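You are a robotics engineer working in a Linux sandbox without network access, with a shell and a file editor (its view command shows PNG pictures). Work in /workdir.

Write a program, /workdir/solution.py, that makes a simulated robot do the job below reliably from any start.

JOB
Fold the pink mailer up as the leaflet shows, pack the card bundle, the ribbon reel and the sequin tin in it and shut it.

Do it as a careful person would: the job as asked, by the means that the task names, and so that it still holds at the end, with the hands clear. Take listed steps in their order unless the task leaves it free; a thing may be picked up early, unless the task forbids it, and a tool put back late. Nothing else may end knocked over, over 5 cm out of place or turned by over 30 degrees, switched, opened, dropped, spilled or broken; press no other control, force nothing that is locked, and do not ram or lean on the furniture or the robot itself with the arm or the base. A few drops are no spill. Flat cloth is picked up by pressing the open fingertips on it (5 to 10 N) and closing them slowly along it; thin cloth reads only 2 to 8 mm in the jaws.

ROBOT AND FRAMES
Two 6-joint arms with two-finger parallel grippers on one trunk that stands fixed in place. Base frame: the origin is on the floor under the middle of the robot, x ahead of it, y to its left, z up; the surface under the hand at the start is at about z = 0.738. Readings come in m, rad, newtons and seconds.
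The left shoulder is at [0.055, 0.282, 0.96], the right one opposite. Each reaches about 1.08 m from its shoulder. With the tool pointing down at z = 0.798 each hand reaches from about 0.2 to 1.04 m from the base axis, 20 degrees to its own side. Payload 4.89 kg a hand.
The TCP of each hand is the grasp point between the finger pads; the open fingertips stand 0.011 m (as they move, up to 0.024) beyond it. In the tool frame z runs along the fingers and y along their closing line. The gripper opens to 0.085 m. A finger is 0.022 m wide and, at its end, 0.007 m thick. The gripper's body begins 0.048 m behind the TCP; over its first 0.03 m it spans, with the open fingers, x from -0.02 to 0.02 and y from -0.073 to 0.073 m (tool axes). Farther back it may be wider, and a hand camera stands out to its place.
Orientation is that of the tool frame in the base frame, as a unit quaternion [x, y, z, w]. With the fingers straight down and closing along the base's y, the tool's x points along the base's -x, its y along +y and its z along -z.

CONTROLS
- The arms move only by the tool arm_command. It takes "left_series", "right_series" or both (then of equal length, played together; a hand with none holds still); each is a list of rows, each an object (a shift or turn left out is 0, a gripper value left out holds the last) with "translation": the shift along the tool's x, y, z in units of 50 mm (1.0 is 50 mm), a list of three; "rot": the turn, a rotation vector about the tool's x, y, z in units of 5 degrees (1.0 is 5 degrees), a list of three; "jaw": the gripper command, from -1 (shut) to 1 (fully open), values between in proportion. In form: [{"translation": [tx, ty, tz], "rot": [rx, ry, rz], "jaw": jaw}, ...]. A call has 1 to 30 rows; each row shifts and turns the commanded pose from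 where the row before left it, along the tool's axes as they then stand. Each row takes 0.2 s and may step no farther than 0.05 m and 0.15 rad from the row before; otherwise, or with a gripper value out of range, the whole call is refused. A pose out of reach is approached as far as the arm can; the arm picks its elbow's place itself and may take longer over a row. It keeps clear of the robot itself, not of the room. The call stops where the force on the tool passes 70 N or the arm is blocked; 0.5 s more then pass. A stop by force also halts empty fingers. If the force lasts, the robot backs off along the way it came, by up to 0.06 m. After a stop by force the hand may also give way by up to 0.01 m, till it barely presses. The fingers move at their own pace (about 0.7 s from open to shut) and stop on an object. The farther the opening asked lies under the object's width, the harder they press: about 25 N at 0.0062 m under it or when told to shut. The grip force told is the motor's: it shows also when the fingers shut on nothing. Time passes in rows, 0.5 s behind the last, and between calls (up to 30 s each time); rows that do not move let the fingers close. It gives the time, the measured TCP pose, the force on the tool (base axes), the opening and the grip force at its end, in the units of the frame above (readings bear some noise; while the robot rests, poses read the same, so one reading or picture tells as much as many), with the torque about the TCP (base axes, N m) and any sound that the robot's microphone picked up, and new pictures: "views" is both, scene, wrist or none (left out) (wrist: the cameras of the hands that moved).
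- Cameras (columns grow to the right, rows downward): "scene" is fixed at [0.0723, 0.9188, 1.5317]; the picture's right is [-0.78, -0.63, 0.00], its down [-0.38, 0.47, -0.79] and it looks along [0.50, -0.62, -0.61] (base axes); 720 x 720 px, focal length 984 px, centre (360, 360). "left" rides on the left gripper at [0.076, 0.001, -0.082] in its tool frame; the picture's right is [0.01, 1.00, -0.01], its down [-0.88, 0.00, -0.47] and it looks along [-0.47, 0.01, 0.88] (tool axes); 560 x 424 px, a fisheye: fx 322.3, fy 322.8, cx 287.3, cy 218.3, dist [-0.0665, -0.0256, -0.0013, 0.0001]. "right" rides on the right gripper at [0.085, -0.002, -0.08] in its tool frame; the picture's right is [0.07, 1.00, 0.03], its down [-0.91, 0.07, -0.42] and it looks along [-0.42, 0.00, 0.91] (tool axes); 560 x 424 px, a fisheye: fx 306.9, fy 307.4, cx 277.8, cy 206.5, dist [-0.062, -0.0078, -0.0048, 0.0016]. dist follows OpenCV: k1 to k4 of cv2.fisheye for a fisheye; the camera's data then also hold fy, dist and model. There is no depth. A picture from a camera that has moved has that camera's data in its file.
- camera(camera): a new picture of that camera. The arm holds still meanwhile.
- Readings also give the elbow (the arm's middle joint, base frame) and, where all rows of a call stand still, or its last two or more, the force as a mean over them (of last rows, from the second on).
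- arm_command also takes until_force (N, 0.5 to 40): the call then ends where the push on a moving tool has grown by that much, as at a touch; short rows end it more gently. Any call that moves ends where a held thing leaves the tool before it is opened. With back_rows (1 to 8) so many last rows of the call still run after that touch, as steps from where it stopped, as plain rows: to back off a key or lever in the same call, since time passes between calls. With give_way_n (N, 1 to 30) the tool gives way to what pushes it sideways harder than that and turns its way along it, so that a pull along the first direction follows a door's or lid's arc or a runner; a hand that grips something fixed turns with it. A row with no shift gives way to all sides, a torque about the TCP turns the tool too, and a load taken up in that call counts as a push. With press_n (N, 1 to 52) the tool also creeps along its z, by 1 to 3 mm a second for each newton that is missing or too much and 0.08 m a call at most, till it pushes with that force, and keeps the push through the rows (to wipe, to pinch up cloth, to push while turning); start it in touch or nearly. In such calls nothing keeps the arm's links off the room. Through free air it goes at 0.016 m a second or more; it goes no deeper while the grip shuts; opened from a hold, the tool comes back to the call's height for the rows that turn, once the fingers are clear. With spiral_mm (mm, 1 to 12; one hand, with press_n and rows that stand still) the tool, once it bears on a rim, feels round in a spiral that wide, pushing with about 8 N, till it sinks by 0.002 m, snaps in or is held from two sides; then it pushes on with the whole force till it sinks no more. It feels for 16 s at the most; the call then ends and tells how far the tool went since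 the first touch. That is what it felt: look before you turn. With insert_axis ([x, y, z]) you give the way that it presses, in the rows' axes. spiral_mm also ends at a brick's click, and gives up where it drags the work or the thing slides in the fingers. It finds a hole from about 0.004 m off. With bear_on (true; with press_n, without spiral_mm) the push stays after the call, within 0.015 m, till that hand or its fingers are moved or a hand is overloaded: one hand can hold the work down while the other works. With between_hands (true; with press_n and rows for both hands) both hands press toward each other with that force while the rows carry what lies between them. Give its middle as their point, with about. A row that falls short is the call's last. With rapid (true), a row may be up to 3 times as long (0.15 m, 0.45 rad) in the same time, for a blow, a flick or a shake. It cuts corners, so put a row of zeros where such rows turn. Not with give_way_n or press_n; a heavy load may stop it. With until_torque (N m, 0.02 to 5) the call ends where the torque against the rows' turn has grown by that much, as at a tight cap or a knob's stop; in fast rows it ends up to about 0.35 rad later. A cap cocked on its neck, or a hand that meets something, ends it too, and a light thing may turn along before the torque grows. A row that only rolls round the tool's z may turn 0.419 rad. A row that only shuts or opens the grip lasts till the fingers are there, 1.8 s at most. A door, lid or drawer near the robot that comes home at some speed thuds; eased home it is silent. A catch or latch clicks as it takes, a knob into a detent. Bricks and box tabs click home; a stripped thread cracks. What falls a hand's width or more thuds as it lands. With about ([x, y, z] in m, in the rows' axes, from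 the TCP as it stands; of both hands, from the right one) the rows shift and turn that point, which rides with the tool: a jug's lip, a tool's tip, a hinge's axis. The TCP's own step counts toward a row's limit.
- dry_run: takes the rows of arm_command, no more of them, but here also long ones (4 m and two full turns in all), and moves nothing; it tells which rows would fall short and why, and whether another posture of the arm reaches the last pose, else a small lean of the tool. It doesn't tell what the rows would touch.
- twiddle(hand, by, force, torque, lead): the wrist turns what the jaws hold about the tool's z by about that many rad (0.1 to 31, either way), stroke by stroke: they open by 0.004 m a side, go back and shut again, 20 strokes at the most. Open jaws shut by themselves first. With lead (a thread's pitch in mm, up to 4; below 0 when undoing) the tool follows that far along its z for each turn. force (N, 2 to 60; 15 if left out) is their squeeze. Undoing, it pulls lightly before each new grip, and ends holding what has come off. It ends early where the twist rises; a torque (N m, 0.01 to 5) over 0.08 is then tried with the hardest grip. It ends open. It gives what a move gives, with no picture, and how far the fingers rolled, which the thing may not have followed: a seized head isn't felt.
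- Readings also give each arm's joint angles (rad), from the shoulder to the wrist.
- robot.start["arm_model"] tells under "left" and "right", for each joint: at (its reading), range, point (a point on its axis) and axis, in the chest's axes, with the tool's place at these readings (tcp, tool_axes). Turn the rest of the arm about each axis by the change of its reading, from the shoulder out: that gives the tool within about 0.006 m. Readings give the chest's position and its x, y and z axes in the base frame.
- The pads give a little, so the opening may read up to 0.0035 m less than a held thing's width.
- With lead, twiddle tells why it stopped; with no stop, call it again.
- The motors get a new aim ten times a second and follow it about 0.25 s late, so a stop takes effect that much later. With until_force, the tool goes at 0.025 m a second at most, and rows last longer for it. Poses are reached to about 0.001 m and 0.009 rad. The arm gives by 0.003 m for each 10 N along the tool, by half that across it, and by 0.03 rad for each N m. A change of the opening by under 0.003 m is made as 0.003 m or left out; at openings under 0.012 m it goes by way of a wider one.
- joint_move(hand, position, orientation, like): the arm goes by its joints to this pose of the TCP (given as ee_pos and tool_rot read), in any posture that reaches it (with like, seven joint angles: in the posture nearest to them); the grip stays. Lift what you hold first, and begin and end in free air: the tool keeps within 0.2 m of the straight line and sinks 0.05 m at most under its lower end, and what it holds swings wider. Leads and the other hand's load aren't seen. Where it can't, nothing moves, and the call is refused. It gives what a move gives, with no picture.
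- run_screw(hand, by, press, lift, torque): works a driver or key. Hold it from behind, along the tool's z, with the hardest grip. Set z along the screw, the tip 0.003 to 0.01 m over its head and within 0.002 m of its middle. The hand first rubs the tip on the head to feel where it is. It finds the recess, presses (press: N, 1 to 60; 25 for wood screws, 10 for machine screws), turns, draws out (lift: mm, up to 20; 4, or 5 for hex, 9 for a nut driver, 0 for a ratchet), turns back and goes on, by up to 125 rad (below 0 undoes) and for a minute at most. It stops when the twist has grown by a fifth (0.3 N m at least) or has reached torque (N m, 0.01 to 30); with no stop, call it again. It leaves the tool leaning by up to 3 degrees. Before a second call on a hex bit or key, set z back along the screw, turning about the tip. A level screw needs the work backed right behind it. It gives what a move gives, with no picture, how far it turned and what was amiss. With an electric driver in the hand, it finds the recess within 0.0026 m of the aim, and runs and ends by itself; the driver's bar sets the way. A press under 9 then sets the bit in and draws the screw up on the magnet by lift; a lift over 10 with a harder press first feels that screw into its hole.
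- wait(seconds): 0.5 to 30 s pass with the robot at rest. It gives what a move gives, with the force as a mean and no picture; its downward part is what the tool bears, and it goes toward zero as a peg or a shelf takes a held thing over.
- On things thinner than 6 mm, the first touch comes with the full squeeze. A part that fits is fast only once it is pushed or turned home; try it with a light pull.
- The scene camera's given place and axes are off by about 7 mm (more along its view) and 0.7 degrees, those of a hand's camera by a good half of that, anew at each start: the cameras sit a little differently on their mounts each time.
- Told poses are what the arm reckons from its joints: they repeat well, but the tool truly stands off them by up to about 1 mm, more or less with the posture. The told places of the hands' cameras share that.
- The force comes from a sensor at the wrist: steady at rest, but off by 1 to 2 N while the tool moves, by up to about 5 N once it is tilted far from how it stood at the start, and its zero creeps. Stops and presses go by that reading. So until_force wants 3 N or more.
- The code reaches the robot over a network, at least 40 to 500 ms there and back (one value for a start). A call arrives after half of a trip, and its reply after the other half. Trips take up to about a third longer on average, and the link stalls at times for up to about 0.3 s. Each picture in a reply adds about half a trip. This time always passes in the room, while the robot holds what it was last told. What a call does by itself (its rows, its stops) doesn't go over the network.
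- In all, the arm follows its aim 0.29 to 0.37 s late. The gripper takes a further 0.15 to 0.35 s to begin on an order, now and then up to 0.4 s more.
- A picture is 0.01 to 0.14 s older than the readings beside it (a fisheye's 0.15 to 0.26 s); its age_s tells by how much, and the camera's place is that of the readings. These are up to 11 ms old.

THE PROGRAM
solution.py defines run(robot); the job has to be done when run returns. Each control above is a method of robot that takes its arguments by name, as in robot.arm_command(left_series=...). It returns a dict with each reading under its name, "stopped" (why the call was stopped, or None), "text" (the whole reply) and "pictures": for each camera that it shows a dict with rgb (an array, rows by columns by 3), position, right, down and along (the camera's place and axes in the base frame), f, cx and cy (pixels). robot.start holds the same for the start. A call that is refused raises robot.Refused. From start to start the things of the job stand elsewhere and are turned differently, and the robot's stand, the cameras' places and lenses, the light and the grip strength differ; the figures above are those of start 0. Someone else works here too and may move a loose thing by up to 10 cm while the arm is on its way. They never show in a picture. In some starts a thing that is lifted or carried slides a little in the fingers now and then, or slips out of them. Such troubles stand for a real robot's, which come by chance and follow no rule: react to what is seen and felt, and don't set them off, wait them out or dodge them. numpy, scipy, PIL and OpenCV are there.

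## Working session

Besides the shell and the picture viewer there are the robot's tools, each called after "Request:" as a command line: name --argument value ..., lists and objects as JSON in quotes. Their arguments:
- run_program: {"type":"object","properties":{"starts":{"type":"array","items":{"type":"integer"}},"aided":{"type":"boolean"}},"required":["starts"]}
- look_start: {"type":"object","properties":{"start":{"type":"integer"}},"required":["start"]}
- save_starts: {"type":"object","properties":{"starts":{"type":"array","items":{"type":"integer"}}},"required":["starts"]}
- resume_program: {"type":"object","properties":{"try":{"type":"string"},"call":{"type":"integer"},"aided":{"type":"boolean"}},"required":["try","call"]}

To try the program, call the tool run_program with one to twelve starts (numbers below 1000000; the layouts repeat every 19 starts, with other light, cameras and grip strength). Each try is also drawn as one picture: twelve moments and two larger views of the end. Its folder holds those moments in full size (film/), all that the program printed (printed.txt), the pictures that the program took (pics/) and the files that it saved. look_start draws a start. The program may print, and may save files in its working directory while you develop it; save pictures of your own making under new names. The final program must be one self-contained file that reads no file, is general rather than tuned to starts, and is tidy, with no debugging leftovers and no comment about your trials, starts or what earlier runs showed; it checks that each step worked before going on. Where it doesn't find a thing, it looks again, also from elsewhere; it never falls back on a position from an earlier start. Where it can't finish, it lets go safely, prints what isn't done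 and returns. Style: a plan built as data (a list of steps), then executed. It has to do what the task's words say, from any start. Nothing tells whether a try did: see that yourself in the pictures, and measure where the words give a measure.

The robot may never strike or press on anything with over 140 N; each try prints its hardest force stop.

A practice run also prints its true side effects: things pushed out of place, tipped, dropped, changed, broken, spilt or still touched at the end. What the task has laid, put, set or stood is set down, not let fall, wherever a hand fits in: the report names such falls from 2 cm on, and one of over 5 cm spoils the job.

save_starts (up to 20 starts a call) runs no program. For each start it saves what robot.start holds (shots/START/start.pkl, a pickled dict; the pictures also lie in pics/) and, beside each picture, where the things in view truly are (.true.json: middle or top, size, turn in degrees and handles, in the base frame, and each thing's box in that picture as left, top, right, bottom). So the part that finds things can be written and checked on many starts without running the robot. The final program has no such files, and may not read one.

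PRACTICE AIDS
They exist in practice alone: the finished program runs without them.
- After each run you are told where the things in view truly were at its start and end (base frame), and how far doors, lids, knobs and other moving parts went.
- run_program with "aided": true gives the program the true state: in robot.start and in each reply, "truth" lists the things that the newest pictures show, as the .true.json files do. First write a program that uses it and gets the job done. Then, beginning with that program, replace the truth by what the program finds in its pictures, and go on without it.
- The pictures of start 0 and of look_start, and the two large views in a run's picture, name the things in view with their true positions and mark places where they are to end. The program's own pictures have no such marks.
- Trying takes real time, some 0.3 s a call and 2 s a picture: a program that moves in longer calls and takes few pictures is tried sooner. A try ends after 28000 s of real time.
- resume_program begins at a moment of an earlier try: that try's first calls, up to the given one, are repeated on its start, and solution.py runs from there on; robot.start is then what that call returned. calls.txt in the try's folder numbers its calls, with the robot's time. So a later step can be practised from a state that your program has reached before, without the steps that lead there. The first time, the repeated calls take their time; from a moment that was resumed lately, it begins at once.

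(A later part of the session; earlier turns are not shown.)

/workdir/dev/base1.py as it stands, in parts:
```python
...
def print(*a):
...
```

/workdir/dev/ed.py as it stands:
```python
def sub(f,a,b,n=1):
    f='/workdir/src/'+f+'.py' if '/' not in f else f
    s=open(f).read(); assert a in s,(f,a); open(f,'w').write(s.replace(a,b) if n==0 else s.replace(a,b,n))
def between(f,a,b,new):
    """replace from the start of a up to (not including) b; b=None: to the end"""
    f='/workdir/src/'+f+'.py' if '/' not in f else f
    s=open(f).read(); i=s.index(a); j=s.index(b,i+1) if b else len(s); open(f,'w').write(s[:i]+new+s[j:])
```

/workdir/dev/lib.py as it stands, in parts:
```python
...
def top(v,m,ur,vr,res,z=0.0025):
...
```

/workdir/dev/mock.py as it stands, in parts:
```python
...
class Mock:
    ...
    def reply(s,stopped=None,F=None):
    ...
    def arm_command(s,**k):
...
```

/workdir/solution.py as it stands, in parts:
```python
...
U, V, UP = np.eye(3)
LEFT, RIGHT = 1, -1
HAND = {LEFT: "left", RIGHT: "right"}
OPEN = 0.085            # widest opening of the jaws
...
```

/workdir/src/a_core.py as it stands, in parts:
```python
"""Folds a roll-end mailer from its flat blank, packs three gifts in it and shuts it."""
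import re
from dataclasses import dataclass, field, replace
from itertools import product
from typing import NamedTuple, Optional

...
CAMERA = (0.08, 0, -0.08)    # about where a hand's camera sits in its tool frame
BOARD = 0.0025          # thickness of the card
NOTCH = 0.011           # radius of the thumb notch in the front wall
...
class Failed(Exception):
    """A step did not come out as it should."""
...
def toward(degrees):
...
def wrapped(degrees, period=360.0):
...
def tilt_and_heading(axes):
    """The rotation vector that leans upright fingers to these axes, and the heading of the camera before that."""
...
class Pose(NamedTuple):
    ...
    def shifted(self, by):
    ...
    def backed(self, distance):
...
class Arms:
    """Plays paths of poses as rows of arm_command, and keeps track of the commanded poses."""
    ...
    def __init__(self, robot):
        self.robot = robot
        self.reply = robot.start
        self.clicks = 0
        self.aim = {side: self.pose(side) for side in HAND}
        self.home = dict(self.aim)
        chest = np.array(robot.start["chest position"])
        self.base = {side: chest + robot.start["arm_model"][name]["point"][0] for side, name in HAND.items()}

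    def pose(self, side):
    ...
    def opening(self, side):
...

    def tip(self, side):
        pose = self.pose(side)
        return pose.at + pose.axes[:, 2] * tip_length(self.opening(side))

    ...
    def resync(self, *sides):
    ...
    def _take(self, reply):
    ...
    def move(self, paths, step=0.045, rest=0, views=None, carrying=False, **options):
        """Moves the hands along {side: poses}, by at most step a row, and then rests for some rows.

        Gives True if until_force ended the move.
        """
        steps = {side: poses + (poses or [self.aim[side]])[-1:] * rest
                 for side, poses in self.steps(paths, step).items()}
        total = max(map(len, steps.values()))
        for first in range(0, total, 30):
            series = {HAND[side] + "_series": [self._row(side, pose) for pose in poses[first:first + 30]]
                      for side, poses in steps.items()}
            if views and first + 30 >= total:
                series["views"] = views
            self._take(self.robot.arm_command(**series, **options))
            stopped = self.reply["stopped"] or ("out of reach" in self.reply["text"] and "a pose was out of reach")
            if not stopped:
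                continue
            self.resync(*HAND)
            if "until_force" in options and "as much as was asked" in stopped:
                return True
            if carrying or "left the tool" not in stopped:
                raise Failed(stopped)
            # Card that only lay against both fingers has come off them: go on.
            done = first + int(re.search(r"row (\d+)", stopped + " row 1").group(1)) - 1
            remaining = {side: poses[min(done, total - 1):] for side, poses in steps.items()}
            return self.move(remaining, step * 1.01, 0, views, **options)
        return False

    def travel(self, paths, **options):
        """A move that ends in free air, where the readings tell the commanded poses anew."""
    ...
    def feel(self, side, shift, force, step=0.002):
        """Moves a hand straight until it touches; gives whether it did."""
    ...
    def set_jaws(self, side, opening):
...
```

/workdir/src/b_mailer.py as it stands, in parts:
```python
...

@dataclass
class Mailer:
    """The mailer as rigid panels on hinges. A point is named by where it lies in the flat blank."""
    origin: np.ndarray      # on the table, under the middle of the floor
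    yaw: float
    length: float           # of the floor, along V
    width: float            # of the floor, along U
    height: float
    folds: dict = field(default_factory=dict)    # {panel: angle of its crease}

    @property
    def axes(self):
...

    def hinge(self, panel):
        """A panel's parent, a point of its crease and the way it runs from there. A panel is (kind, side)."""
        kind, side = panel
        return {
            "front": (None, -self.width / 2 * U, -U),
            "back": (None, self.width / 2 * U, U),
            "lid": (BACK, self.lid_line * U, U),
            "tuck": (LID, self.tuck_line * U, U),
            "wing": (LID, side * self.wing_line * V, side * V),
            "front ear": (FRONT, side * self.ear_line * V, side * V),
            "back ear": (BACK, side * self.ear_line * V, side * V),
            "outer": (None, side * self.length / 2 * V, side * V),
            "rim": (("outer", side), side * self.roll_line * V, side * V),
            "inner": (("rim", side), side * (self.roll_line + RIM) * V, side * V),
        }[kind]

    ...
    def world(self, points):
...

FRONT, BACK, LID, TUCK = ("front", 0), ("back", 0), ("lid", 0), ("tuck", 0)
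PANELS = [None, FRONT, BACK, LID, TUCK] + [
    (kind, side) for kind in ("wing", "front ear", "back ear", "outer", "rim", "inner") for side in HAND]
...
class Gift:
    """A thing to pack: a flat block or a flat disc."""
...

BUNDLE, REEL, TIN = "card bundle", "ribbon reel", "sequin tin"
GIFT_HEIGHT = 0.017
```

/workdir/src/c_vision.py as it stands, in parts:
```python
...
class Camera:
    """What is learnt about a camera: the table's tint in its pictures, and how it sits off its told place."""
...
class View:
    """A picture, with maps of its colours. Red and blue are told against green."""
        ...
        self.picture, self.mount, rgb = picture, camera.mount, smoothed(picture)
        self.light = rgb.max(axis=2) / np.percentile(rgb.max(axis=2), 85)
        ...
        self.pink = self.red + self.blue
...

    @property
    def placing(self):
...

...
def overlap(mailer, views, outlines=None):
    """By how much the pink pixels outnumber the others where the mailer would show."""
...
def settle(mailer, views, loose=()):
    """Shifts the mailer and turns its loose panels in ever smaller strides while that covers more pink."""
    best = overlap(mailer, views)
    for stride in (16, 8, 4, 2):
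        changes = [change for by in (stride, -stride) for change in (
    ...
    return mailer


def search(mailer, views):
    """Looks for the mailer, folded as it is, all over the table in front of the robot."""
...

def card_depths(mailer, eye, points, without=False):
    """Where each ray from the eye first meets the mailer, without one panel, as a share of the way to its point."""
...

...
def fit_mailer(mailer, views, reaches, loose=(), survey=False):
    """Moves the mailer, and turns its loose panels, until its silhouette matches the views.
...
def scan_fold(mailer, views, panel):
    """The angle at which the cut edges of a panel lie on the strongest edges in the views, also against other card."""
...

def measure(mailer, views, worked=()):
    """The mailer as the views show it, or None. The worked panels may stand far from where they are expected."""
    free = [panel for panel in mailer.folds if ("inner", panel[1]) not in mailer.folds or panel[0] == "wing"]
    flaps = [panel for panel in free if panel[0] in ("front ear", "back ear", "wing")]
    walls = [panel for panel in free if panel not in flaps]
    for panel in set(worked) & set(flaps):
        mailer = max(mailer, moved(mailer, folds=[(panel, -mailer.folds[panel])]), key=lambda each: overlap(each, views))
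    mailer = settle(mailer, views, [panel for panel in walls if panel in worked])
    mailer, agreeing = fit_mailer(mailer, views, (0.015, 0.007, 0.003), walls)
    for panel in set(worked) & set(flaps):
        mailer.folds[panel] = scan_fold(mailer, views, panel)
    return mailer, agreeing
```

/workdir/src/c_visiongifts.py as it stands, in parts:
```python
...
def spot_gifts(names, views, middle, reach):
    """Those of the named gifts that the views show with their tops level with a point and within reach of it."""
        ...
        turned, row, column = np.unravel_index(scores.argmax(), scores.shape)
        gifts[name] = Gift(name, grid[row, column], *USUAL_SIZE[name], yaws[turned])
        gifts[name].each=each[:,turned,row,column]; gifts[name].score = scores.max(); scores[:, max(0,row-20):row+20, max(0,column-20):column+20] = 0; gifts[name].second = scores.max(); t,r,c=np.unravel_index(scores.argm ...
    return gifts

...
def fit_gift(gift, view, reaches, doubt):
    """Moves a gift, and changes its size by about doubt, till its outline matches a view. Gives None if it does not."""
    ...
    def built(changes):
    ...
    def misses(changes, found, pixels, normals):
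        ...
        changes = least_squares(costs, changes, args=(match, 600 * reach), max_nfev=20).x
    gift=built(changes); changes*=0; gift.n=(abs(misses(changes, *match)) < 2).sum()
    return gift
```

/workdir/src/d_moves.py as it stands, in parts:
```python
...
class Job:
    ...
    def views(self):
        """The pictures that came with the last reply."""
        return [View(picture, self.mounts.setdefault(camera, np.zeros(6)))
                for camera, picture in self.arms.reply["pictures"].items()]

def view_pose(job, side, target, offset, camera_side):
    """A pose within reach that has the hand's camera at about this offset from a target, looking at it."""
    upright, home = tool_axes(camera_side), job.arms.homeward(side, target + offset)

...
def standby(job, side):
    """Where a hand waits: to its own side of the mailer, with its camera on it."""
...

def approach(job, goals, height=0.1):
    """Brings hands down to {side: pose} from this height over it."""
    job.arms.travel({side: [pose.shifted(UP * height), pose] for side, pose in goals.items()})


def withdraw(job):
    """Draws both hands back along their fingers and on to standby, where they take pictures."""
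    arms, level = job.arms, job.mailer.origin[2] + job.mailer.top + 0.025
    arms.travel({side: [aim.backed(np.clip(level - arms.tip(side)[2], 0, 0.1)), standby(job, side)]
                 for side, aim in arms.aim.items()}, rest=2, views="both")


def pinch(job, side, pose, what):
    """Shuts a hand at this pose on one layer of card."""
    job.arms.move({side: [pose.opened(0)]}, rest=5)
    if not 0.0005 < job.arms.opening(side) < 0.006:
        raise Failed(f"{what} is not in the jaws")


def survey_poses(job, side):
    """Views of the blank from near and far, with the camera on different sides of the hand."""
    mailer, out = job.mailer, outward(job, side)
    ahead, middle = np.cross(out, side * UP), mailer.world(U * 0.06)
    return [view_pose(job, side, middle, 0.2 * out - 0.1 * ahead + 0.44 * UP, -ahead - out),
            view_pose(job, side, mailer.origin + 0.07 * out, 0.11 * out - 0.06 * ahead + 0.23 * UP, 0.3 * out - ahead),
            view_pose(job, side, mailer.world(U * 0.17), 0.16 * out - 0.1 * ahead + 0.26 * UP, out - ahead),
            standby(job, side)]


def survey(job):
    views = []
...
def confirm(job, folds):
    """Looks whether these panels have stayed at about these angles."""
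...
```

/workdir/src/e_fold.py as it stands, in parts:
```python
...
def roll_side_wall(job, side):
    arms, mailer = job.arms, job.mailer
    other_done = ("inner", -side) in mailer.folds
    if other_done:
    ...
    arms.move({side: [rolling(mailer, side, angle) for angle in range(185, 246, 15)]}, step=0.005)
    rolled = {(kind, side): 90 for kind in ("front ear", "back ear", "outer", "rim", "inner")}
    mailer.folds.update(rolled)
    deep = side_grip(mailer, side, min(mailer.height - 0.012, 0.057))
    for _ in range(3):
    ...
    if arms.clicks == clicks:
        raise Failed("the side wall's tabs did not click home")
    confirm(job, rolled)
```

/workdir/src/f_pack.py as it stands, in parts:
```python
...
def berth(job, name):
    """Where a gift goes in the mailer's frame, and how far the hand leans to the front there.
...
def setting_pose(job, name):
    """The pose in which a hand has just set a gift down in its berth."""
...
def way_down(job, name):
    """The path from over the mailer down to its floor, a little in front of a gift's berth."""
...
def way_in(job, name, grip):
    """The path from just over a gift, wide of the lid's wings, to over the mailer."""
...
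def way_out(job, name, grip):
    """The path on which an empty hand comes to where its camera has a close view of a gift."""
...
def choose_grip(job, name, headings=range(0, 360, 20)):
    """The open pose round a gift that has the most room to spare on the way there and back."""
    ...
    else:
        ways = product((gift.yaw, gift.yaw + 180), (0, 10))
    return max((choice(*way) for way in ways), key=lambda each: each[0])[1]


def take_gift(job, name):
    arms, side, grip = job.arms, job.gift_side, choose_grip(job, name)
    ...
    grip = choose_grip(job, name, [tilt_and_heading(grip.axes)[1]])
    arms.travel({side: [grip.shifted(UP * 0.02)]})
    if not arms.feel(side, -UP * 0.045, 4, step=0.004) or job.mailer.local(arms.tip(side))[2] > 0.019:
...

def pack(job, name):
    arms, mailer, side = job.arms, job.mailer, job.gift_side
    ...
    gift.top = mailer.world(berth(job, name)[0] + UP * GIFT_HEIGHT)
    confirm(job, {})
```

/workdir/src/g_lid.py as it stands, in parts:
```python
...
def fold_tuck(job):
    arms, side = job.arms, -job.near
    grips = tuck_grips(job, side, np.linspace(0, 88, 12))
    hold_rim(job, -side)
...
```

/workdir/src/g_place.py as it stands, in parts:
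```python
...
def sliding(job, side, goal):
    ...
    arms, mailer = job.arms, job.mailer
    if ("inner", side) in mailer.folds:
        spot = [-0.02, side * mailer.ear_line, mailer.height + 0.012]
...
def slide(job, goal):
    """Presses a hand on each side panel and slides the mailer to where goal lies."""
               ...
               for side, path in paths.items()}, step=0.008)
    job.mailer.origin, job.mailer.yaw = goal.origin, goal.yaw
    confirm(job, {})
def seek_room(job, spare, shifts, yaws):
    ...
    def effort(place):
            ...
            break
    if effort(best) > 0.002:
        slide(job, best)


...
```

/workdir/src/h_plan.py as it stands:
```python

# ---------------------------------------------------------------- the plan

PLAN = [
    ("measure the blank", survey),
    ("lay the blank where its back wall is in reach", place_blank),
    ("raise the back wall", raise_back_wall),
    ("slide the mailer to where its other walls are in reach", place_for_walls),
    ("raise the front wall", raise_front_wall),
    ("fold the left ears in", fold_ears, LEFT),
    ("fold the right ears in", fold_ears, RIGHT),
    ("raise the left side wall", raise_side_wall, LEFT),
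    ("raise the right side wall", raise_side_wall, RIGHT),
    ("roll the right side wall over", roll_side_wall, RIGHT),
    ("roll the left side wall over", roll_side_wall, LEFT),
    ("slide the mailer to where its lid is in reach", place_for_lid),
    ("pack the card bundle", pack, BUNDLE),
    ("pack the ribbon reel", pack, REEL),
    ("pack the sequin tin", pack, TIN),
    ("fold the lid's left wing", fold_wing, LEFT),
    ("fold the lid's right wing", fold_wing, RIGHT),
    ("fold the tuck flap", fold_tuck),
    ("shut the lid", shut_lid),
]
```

```bash
cd /workdir && rm -rf old && cp -r src old && python3 - <<'E'
import sys; sys.path.insert(0,'dev')
from ed import *
between('c_visiongifts','        gifts[name] = Gift(','    return gifts','''        if scores.max() > 0.45:
            gifts[name] = Gift(name, grid[row, column], *USUAL_SIZE[name], yaws[turned])
''')
between('c_visiongifts','    gift=built(changes);',None,'''    return built(changes) if (abs(misses(changes, *match)) < 2).sum() > 35 else None
''')
sub('c_vision','for stride in (16, 8, 4, 2):','for stride in (44, 30, 16, 8, 4, 2):')
between('c_vision','def measure(',None,'''def measure(mailer, views, worked=()):
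    """The mailer as the views show it, or None. The worked panels may stand far from where they are expected."""
    flaps = [panel for panel in PANELS if panel and panel[0] in ("front ear", "back ear", "wing")]
    for panel in set(worked) & set(flaps):
        mailer = max(mailer, replace(mailer, folds={**mailer.folds, panel: 0}), key=lambda each: overlap(each, views))
    mailer = settle(mailer, views, [panel for panel in worked if panel not in flaps])
    walls = [panel for panel in PANELS if panel not in flaps and (panel in worked or mailer.springy(panel))]
    mailer, agreeing = fit_mailer(mailer, views, (0.015, 0.007, 0.003), walls)
    for panel in set(worked) & set(flaps):
        mailer.folds[panel] = scan_fold(mailer, views, panel)
    return mailer if agreeing > 150 else None
''')
sub('b_mailer','''    def hinge(self, panel):''','''    def rolled(self, side):
        return ("inner", side) in self.folds

    def springy(self, panel):
        """Whether a panel has been bent and is not locked by a rolled side wall."""
        if panel in (FRONT, BACK):
            return panel in self.folds and not any(map(self.rolled, HAND))
        return BACK in self.folds if panel == LID else panel in self.folds and not self.rolled(panel[1])

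    def hinge(self, panel):''')
sub('e_fold','("inner", -side) in mailer.folds','mailer.rolled(-side)')
sub('g_place','("inner", side) in mailer.folds','mailer.rolled(side)')
sub('a_core','from typing import NamedTuple, Optional','from typing import Callable, NamedTuple, Optional')
between('d_moves','@dataclass','    @property','''@dataclass
class Job:
    """What the steps share."""
    arms: Arms
    cameras: dict                                # {name: Camera}
    mailer: Optional[Mailer] = None
    gifts: dict = field(default_factory=dict)    # {name: Gift}
    packed: set = field(default_factory=set)     # the names of those in the mailer
    gift_side: int = RIGHT                       # of the mailer, as they first lie

''')
between('d_moves','        return [View(picture, self.mounts','\n\ndef view_pose','''        return [View(picture, self.cameras[name]) for name, picture in sorted(self.arms.reply["pictures"].items())]
''')
between('d_moves','def approach(','def pinch(','''def approach(job, goals, height=0.1):
    """Brings hands down to {side: pose} from this height over it, if from there the mailer is still in its place."""
    job.arms.travel({side: [pose.shifted(UP * height)] for side, pose in goals.items()}, rest=1, views="both")
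    if has_moved(job.mailer, job.views()):
        raise Failed("the mailer has been moved")
    job.arms.travel({side: [pose] for side, pose in goals.items()})


def withdraw(job):
    """Draws both hands back along their fingers and on to standby, where they take pictures."""
    arms, level = job.arms, job.mailer.origin[2] + job.mailer.top + 0.025
    for hindered in range(3):
        with suppress(Failed):
            return arms.travel({side: [aim.backed(np.clip(level - arms.tip(side)[2], 0, 0.1)).shifted(UP * 0.03 * hindered),
                                       standby(job, side)] for side, aim in arms.aim.items()}, rest=2, views="both")
    raise Failed("the hands cannot get clear")


def let_go(job):
    """Opens the hands that hold something, and eases both off what they touch."""
    arms = job.arms
    arms.resync(*HAND)
    for side in filter(arms.gripping, HAND):
        with suppress(Failed):
            arms.set_jaws(side, min(OPEN, arms.opening(side) + 0.02))
    with suppress(Failed):
        arms.travel({side: [aim.backed(0.03)] for side, aim in arms.aim.items()}, step=0.01)


''')
between('d_moves','def survey(job)',None,'''def lookouts(job, views, spot):
    """Gives these views, and then others from high over the table, first as far ahead as a spot on it."""
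    yield views
    for farther, aside in ((0, 0.2), (-0.17, 0.16), (0.2, 0.16), (0, 0.28)):
        ahead = np.clip(spot[0] + farther, 0.4, 0.95)
        poses = {side: view_pose(job, side, np.array([ahead, side * aside, spot[2]]), 0.46 * UP - 0.07 * U, -U) for side in HAND}
        job.arms.travel({side: [aim.shifted(UP * max(0, spot[2] + 0.3 - aim.at[2])), poses[side]]
                         for side, aim in job.arms.aim.items()}, rest=2, views="both")
        yield job.views()


def find_mailer(job, model, worked=()):
    """Looks all over the table for a mailer that is folded about as this model is."""
    for views in lookouts(job, job.views(), model.origin):
        found = views and measure(search(model, views), views, worked)
        if found:
            return found
    raise Failed("the mailer is not to be seen")


def find_gifts(job, views):
    """Looks all over the table for the gifts that are still to be packed. The next one must be found anew."""
    names = [name for name in GIFTS if name not in job.packed]
    table, found = job.mailer.origin[2], {}
    ahead = job.gifts[names[0]].top[0] if job.gifts else job.mailer.origin[0]
    for views in lookouts(job, views, (ahead, 0, table)):
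        found.update(spot_gifts([name for name in names if name not in found], views, (0.65, 0, table + TRAY + GIFT_HEIGHT), 0.48))
        if names[0] in found and len({**job.gifts, **found}) == len(GIFTS):
            return job.gifts.update(found)
    raise Failed(f"the {next(name for name in names if name not in found)} is not to be seen")


def survey(job):
    """Finds the blank, measures it and the cameras' mounts in views from all round, and finds the gifts."""
    job.mailer = find_mailer(job, job.mailer or Mailer(np.array([0.6, 0, TABLE]), 0, *USUAL_MAILER))
    views = job.views()[:2]
    for number, poses in enumerate(zip(*(survey_poses(job, side) for side in HAND))):
        job.arms.travel({side: [pose] for side, pose in zip(HAND, poses)}, rest=2, views="wrist" if number < 3 else "both")
        views += job.views()
    mailer, agreeing = fit_mailer(job.mailer, views, (0.025, 0.012, 0.005, 0.003), survey=True)
    if agreeing < 1400:
        for camera in job.cameras.values():
            camera.mount[:] = 0
        raise Failed("the views of the blank do not agree")
    job.mailer = mailer
    find_gifts(job, views)
    job.gift_side = LEFT if job.gifts[BUNDLE].top[1] > mailer.origin[1] else RIGHT


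def review(job, worked=()):
    """Takes the hands away and measures where the mailer is now and how its panels stand."""
    withdraw(job)
    job.mailer = measure(job.mailer, job.views(), worked) or find_mailer(job, job.mailer, worked)
''')
sub('c_vision','def card_depths(','''def has_moved(mailer, views):
    """Whether the views show the mailer clearly off its place."""
    found = settle(mailer, views)
    return np.linalg.norm(found.origin - mailer.origin) > 0.015 and overlap(mailer, views) < 0.8 * overlap(found, views)


def card_depths(''')
sub('a_core','import re\n','import re\nfrom contextlib import suppress\n')
sub('a_core','''    def tip(self, side):''','''    def gripping(self, side):
        return self.opening(side) > 0.0005 and self.reply[HAND[side] + "_finger_force"] > 5

    def tip(self, side):''')
sub('a_core','''        self.home = dict(self.aim)
''','')
sub('a_core','''BOARD = 0.0025 ''','''TABLE = 0.738           # about how high the table is
TRAY = 0.006            # thickness of the gifts' tray
BOARD = 0.0025 ''')
sub('a_core','''            self._take(self.robot.arm_command(**series, **options))
''','''            try:
                self._take(self.robot.arm_command(**series, **options))
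            except self.robot.Refused as refusal:
                self.resync(*HAND)
                raise Failed(str(refusal)) from refusal
''')
sub('b_mailer','BUNDLE, REEL, TIN = "card','GIFTS = BUNDLE, REEL, TIN = "card')
sub('b_mailer','FRONT, BACK, LID, TUCK = (','USUAL_MAILER = 0.196, 0.121, 0.07\nFRONT, BACK, LID, TUCK = (')
# steps no longer confirm by themselves
import re
for f in ('e_fold','g_lid','f_pack'):
    p=f'/workdir/src/{f}.py'; s=open(p).read(); open(p,'w').write(re.sub(r'    confirm\(job, .*\n','',s))
sub('e_fold','''    rolled = {(kind, side): 90 for kind in ("front ear", "back ear", "outer", "rim", "inner")}
    mailer.folds.update(rolled)
''','')
sub('e_fold','''        raise Failed("the side wall's tabs did not click home")
''','''        raise Failed("the side wall's tabs did not click home")
    mailer.folds.update({FRONT: 90, BACK: 89, **{(kind, side): 90 for kind in ("front ear", "back ear", "rim", "inner")}})
''')
sub('g_place','''    confirm(job, {})
''','''    review(job)
''')
sub('g_place','''    if effort(best) > 0.002:
        slide(job, best)
''','''    for _ in range(3 if effort(best) > 0.002 else 0):
        slide(job, best)
        if spare(job) > min(0, most - 0.01):
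            break
''')
sub('g_place','job.mailer.origin, job.mailer.yaw = goal.origin, goal.yaw','job.mailer = replace(job.mailer, origin=goal.origin, yaw=goal.yaw)')
sub('g_lid','np.linspace(0, 88, 12)','np.linspace(job.mailer.folds.get(TUCK, 0), 88, 12)')
between('f_pack','def take_gift(','    arms.travel({side: [grip.shifted(UP * 0.02)]})','''def sight_gift(job, name):
    """Brings the open hand over a gift and measures the gift from there. Gives the pose for gripping it."""
    arms, side, grip = job.arms, job.gift_side, choose_grip(job, name)
    way = way_out(job, name, grip)
    for look in range(5):
        arms.travel({side: way}, rest=2, views="wrist")
        (view,), expected = job.views(), job.gifts[name].top
        spotted = spot_gifts([name], [view], expected, 0.16).get(name)
        gift = spotted and fit_gift(spotted, view, (0.008, 0.004, 0.002), 0.003)
        if not gift:
            way = [way_out(job, name, grip)[-1].shifted(0.03 * (toward(120 * look) + UP))]
            continue
        job.gifts[name] = gift
        if np.linalg.norm(gift.top - expected) < 0.015:
            return choose_grip(job, name, [tilt_and_heading(grip.axes)[1]])
        grip = choose_grip(job, name)
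        way = way_out(job, name, grip)[1:]
    raise Failed(f"the {name} is not where it was seen")


def take_gift(job, name):
    arms, side, grip = job.arms, job.gift_side, sight_gift(job, name)
    gift = job.gifts[name]
''')
sub('f_pack','''        ways = product((gift.yaw, gift.yaw + 180), (0, 10))
''','''        ways = product({round(each + wrapped(gift.yaw - each, 180), 1) % 360 for each in headings}, (0, 10))
''')
between('f_pack','def pack(',None,'''def lower_gift(job, name):
    """Lowers a held gift from over the mailer to its floor, and slides it into its berth."""
    arms, side = job.arms, job.gift_side
    down, setting = way_down(job, name), setting_pose(job, name)
    arms.move({side: down}, step=0.005, carrying=True, until_force=5)
    if arms.pose(side).at[2] > setting.at[2] + 0.014:
        raise Failed(f"the {name} did not get down to the mailer's floor")
    arms.move({side: [arms.aim[side].shifted((setting.at - down[-1].at) * (1, 1, 0) + UP * 0.002)]}, step=0.003, carrying=True)


def pack(job, name):
    arms, side = job.arms, job.gift_side
    find_gifts(job, job.views())
    take_gift(job, name)
    gift, way = job.gifts[name], way_in(job, name, arms.aim[side])
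    arms.move({side: way}, step=0.03, rest=1, views="both", carrying=True)
    try:
        if has_moved(job.mailer, job.views()):
            raise Failed("the mailer has been moved")
        lower_gift(job, name)
    except Failed:
        if arms.gripping(side):
            arms.move({side: way[::-1]}, step=0.03, carrying=True)
        raise
    arms.set_jaws(side, gift.width + 0.008)
    gift.top = job.mailer.world(berth(job, name)[0] + UP * GIFT_HEIGHT)
    job.packed.add(name)
    arms.travel({side: [way[-1].shifted(UP * 0.01), way[-2].shifted(UP * 0.05)]})
''')
sub('d_moves','''    """Opens the hands that hold something, and eases both off what they touch."""''','''    """Sets a held gift down, opens the hands that hold something, and eases both off what they touch."""''')
sub('d_moves','''        with suppress(Failed):
            arms.set_jaws(side, min''','''        with suppress(Failed):
            if arms.opening(side) > 0.035 and all(map(job.mailer.rolled, HAND)):
                arms.feel(side, UP * (job.mailer.origin[2] - arms.tip(side)[2]), 4, step=0.005)
            arms.set_jaws(side, min''')
open('src/h_plan.py','w').write('''

# ---------------------------------------------------------------- the plan

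class Step(NamedTuple):
    what: str
    act: Callable
    args: tuple = ()
    folds: dict = {}    # {panel: (the angle at which it should rest afterward, the least that will do)}


def ears(side):
    return {(kind, side): (88, 70) for kind in ("back ear", "front ear")}


PLAN = [
    Step("find and measure the blank and the gifts", survey),
    Step("lay the blank where its back wall is in reach", place_blank),
    Step("raise the back wall", raise_back_wall, (), {BACK: (75, 55)}),
    Step("slide the mailer to where its other walls are in reach", place_for_walls),
    Step("raise the front wall", raise_front_wall, (), {FRONT: (72, 55)}),
    Step("fold the left ears in", fold_ears, (LEFT,), ears(LEFT)),
    Step("fold the right ears in", fold_ears, (RIGHT,), ears(RIGHT)),
    Step("raise the left side wall", raise_side_wall, (LEFT,), {("outer", LEFT): (52, 38)}),
    Step("raise the right side wall", raise_side_wall, (RIGHT,), {("outer", RIGHT): (52, 38)}),
    Step("roll the right side wall over", roll_side_wall, (RIGHT,), {("outer", RIGHT): (90, 75)}),
    Step("roll the left side wall over", roll_side_wall, (LEFT,), {("outer", LEFT): (90, 75)}),
    Step("slide the mailer to where its lid is in reach", place_for_lid),
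    Step("pack the card bundle", pack, (BUNDLE,)),
    Step("pack the ribbon reel", pack, (REEL,)),
    Step("pack the sequin tin", pack, (TIN,)),
    Step("fold the lid's left wing", fold_wing, (LEFT,), {("wing", LEFT): (95, 85)}),
    Step("fold the lid's right wing", fold_wing, (RIGHT,), {("wing", RIGHT): (95, 85)}),
    Step("fold the tuck flap", fold_tuck, (), {TUCK: (50, 33)}),
    Step("shut the lid", shut_lid, (), {LID: (90, 85), TUCK: (90, 60)}),
]
ATTEMPTS = 4


def attempt(job, step):
    """Does a step once, and looks at what came of it."""
    try:
        step.act(job, *step.args)
        job.mailer.folds.update({panel: usual for panel, (usual, _) in step.folds.items()})
    except Failed:
        let_go(job)
        raise
    finally:
        if job.mailer:
            review(job, list(step.folds))
    for panel, (_, least) in step.folds.items():
        if job.mailer.folds[panel] < least:
            raise Failed(f"the {panel[0]} panel stands at only {job.mailer.folds[panel]:.0f} degrees")


def carry_out(job, step):
    """Gives whether a step got done."""
    for _ in range(ATTEMPTS):
        try:
            attempt(job, step)
            return True
        except Failed as trouble:
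            print(f"Could not {step.what}: {trouble}")
    return False


def run(robot):
    job = Job(Arms(robot), {name: Camera(picture) for name, picture in robot.start["pictures"].items()})
    for number, step in enumerate(PLAN):
        if not carry_out(job, step):
            print("Not done: " + "; ".join(step.what for step in PLAN[number:]) + ".")
            return
    print("The mailer is folded, packed and shut.")
''')
E
cat dev/mock.py dev/mockpatch.py; grep -h "finger_force" -r runs/050_start20 --include=*.txt | head -3; ls runs/050_start20 | head -30
```

```text
#!/usr/bin/env python3
"""Offline kinematic check of solution.py (dev build): reach, joint limits, arm-arm and arm-table clearance. No contact physics."""
import os; os.environ['OPENBLAS_NUM_THREADS']='1'
import sys,pickle,json,numpy as np,importlib.util
from scipy.spatial.transform import Rotation as Rot
def rot(a,t):
    K=np.array([[0,-a[2],a[1]],[a[2],0,-a[0]],[-a[1],a[0],0]]); return np.eye(3)+np.sin(t)*K+(1-np.cos(t))*K@K
class Arm:
    def __init__(s,m,chest):
        k=[0,1,3,4,5,6]; s.q0=np.array(m['at'])[k]; s.q=s.q0.copy(); s.lim=np.array(m['range'])[k]; s.P=np.array(m['point'])[k]+chest
        s.A=np.array(m['axis'])[k]; s.A/=np.linalg.norm(s.A,axis=1)[:,None]; s.p0=np.array(m['tcp'])+chest; s.R0=Rot.from_matrix(np.array(m['tool_axes']).T).as_matrix(); s.p,s.R=s.p0,s.R0; s.o=0.085
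    def fk(s,q):
        R=np.eye(3); t=np.zeros(3); P=[];A=[]
        for i in range(6):
            P.append(R@s.P[i]+t); A.append(R@s.A[i]); Q=rot(s.A[i],q[i]-s.q0[i]); t=t+R@(s.P[i]-Q@s.P[i]); R=R@Q
        return R@s.p0+t,R@s.R0,np.array(P),np.array(A)
    def solve(s):
        for it in range(25):
            p,R,P,A=s.fk(s.q); e=np.r_[s.p-p,0.3*Rot.from_matrix(s.R@R.T).as_rotvec()]
            if np.abs(e).max()<2e-4: break
            J=np.vstack([np.cross(A,p-P).T,0.3*A.T]); s.q=np.clip(s.q+np.clip(np.linalg.solve(J.T@J+1e-4*np.eye(6),J.T@e),-.2,.2),s.lim[:,0],s.lim[:,1])
        S=[]
        def cap(a,b,r,n): S.extend([*(a+(b-a)*t),r] for t in np.linspace(0,1,n))
        off=(P[1]-P[0]); cap(P[0],P[1],.07,3); cap(P[0],P[0]-[0,0,.16],.075,2); cap(P[1],P[2]+off,.058,7); cap(P[2]+off,P[2],.06,3); cap(P[2],P[3],.045,8); cap(P[3]+(P[3]-P[4])*.15,P[4],.045,4); cap(P[4]+(P[4]-P[5])*.15,P[5],.045,3); cap(P[5]-R[:,2]*.015,p-R[:,2]*.1,.042,4)
        h=s.o/2
        for l in ([.085,0,-.085,.025],[-.045,0,-.115,.018],[0,.045,-.07,.022],[0,-.045,-.07,.022],[0,h+.015,-.035,.018],[0,-h-.015,-.035,.018],[0,h+.004,0,.011],[0,-h-.004,0,.011]): S.append([*(p+R@l[:3]),l[3]])
        s.S=np.array(S); return np.linalg.norm(e)
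sys.path.insert(0,'/workdir/dev')
import lib,body
from lib import S
class Mock:
    class Refused(Exception): pass
    def __init__(s,n,collide=False):
        s.start=pickle.load(open(f'/workdir/shots/{n}/start.pkl','rb')); s.T={**lib.truth(n+19),**lib.truth(n)}; s.collide=collide
        s.arm={h:Arm(s.start['arm_model'][h],np.array(s.start['chest position'])) for h in ('left','right')}; s.t=0; s.held=0; s.w={}; s.k=0; s.rec=[]
    def where(s):
        f=sys._getframe(); s.travel=False
        while f.f_back.f_code.co_name!='play': s.travel|=f.f_code.co_name=='travel'; f=f.f_back
        s.at=f'{s.step}:{f.f_lineno-f.f_code.co_firstlineno}'
    def worst(s,k,v):
        k=(s.step,k)
        if k not in s.w or v<s.w[k][0]: s.w[k]=(v,s.at)
    def reply(s,stopped=None,F=None):
        r={'stopped':stopped,'text':'click','time':s.t,'pictures':{}}; s.k+=1
        for h,a in s.arm.items():
            r[h+'_ee_pos']=a.p.copy(); r[h+'_tool_rot']=Rot.from_matrix(a.R).as_quat(); r[h+'_opening']=max(a.o,0.002); r[h+'_wrist_torque']=np.zeros(3)
            r[h+'_ft_force']=np.array([0,0,F]) if F else s.job.mailer.axes@[(3 if 'back' in s.step else -3)*(not s.travel),0,0]
        return r
    def wait(s,seconds): s.t+=seconds+.3; return s.reply()
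    def camera(s,camera): s.t+=.4; return s.reply()
    def arm_command(s,**k):
        ser={h:k[h+'_series'] for h in s.arm if h+'_series' in k}; n=len(next(iter(ser.values()))); s.where(); m=s.job.mailer
        if 'until_force' in k: n=max(1,n-4 if 'pack' in s.step else n-6)
        for i in range(n):
            for h,rows in ser.items():
                a=s.arm[h]; r=rows[i]; d=np.array(r.get('translation',[0,0,0]))*.05; w=np.radians(5*np.array(r.get('rot',[0,0,0])))
                assert np.linalg.norm(d)<=.05 and np.linalg.norm(w)<=.15
                a.p=a.p+a.R@d; a.R=a.R@Rot.from_rotvec(w).as_matrix()
                if 'jaw' in r: a.o=max((r['jaw']+1)*.0425,s.held)
            for h,a in s.arm.items():
                if h in ser or not hasattr(a,'S'):
                    sd=1 if h=='left' else -1; s.rec.append((s.at,sd,m.local(a.p),m.axes.T@a.R))
                    s.worst('ik'+h[0],-a.solve()*1000); s.worst('lim'+h[0],np.degrees(np.minimum(a.q-a.lim[:,0],a.lim[:,1]-a.q).min())); s.worst('sing'+h[0],np.degrees(min(a.q[4],np.pi-a.q[4])))
                    s.worst('table'+h[0],((a.S[8:-4,2]-a.S[8:-4,3]).min()-m.origin[2])*1000); s.worst('slack'+h[0],1000*s.job.arms.slack(sd,[S.Pose(a.p,a.R)]))
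                    s.worst('armcard'+h[0],99 if 'place' in s.step and not s.travel else 1000*(m.distances(a.S[5:-12,:3])-a.S[5:-12,3]).min())
                    for nm in ('mug','spray bottle','succulent','leaflet')+(() if 'pack' in s.step or s.packed else (S.BUNDLE,S.REEL,S.TIN,'gift board')):
                        if nm in s.T:
                            t=s.T[nm]; P=a.S if nm in('mug','spray bottle','succulent','leaflet') else np.c_[a.p+body.cloud(int(a.o*1000))[0]@a.R.T,np.zeros(len(body.cloud(int(a.o*1000))[0]))]
                            q=np.abs((P[:,:3]-t['centre'])@S.turn(S.UP,t['yaw']))-np.array(t['size'])/2
                            s.worst('thing'+nm[:4],1000*(np.linalg.norm(np.maximum(q,0),axis=1)-P[:,3]).min())
                    if s.collide:
                        for (part,panel),d in body.near(m,S.PANELS,a.p,a.R,a.o,None,.003).items():
                            if s.travel or part not in('pad',): s.worst(f'hit{s.at.split(":")[1]}{"T" if s.travel else "m"} {h[0]}.{part}-{body.pname(panel)}',d*1000)
            A,B=s.arm['left'].S,s.arm['right'].S
            G=np.linalg.norm(A[:,None,:3]-B[None,:,:3],axis=2)-A[:,None,3]-B[None,:,3]; at=s.at; s.at+='(%d/%d %d-%d)'%(i,n,*np.unravel_index(G.argmin(),G.shape)); s.worst('gap',G.min()*1000); s.at=at
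        s.t+=n*.2+.8
        return s.reply('as much as was asked' if 'until_force' in k else None,k.get('press_n'))
TH={'ik':-1,'lim':8,'sing':20,'table':7,'gap':8,'slack':5,'armcard':12,'thing':15,'hit':3}
def play(a,collide=False,only=None):
    a=[float(x) for x in str(a).split(',')]; n=int(a[0]); m=Mock(n,collide); job=m.job=S.Job(S.Arms(m),lib.true_mailer(n)); m.packed=False; out=''
    if a[1:]: job.mailer.origin[:2]=a[1:3]; job.mailer.yaw=a[3]
    for k in (S.BUNDLE,S.REEL,S.TIN): t=m.T[k]; job.gifts[k]=S.Gift(k,np.add(t['centre'],[0,0,t['size'][2]/2]),*t['size'][:2],t['yaw'] if k==S.BUNDLE else None)
    exec(open('/workdir/dev/mockpatch.py').read(),S.__dict__)
    for text,f,*args in S.PLAN:
        m.step=f.__name__.replace('raise_','').replace('_wall','').replace('fold_','')+''.join(str(x)[:2] for x in args); m.packed|='pack' in m.step
        m.held=job.gifts[args[0]].width-.001 if f is S.pack else 0
        was=(job.mailer.yaw,*job.mailer.origin)
        try: f(job,*args)
        except S.Failed as e: out+=f' FAILED {m.step} {e}'; break
        if 'place' in m.step and (job.mailer.yaw,*job.mailer.origin)!=was: out+=f' {m.step[-3:]}>({job.mailer.origin[0]:.2f},{job.mailer.origin[1]:.2f},{job.mailer.yaw:.0f})'
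        if m.step==only: break
    last=None
    for (st,k),(v,at) in m.w.items():
        if v<next(t for p,t in TH.items() if k.startswith(p)):
            out+=(('\n   ' if collide else ' |')+st if st!=last else '')+f' {k}={v:.0f}'+('' if k[:3]=='hit' else '@'+at.split(':')[1]); last=st
    print(n,f't={m.t:.0f}',out,flush=True); return m
def one(a): play(a,'-c' in sys.argv,os.environ.get('ONLY'))
if __name__=='__main__':
    multiprocessing.Pool(2).map(one,[a for a in sys.argv[1:] if a!='-c'] or range(19),1)
calls.txt
film
film.png
log.txt
pics
printed.txt
seen.txt
solution.py
state_0.txt
state_100.txt
state_114.txt
state_126.txt
state_137.txt
state_148.txt
state_155.txt
state_162.txt
state_174.txt
state_186.txt
state_19.txt
state_30.txt
state_4.txt
state_45.txt
state_61.txt
state_70.txt
state_79.txt
```

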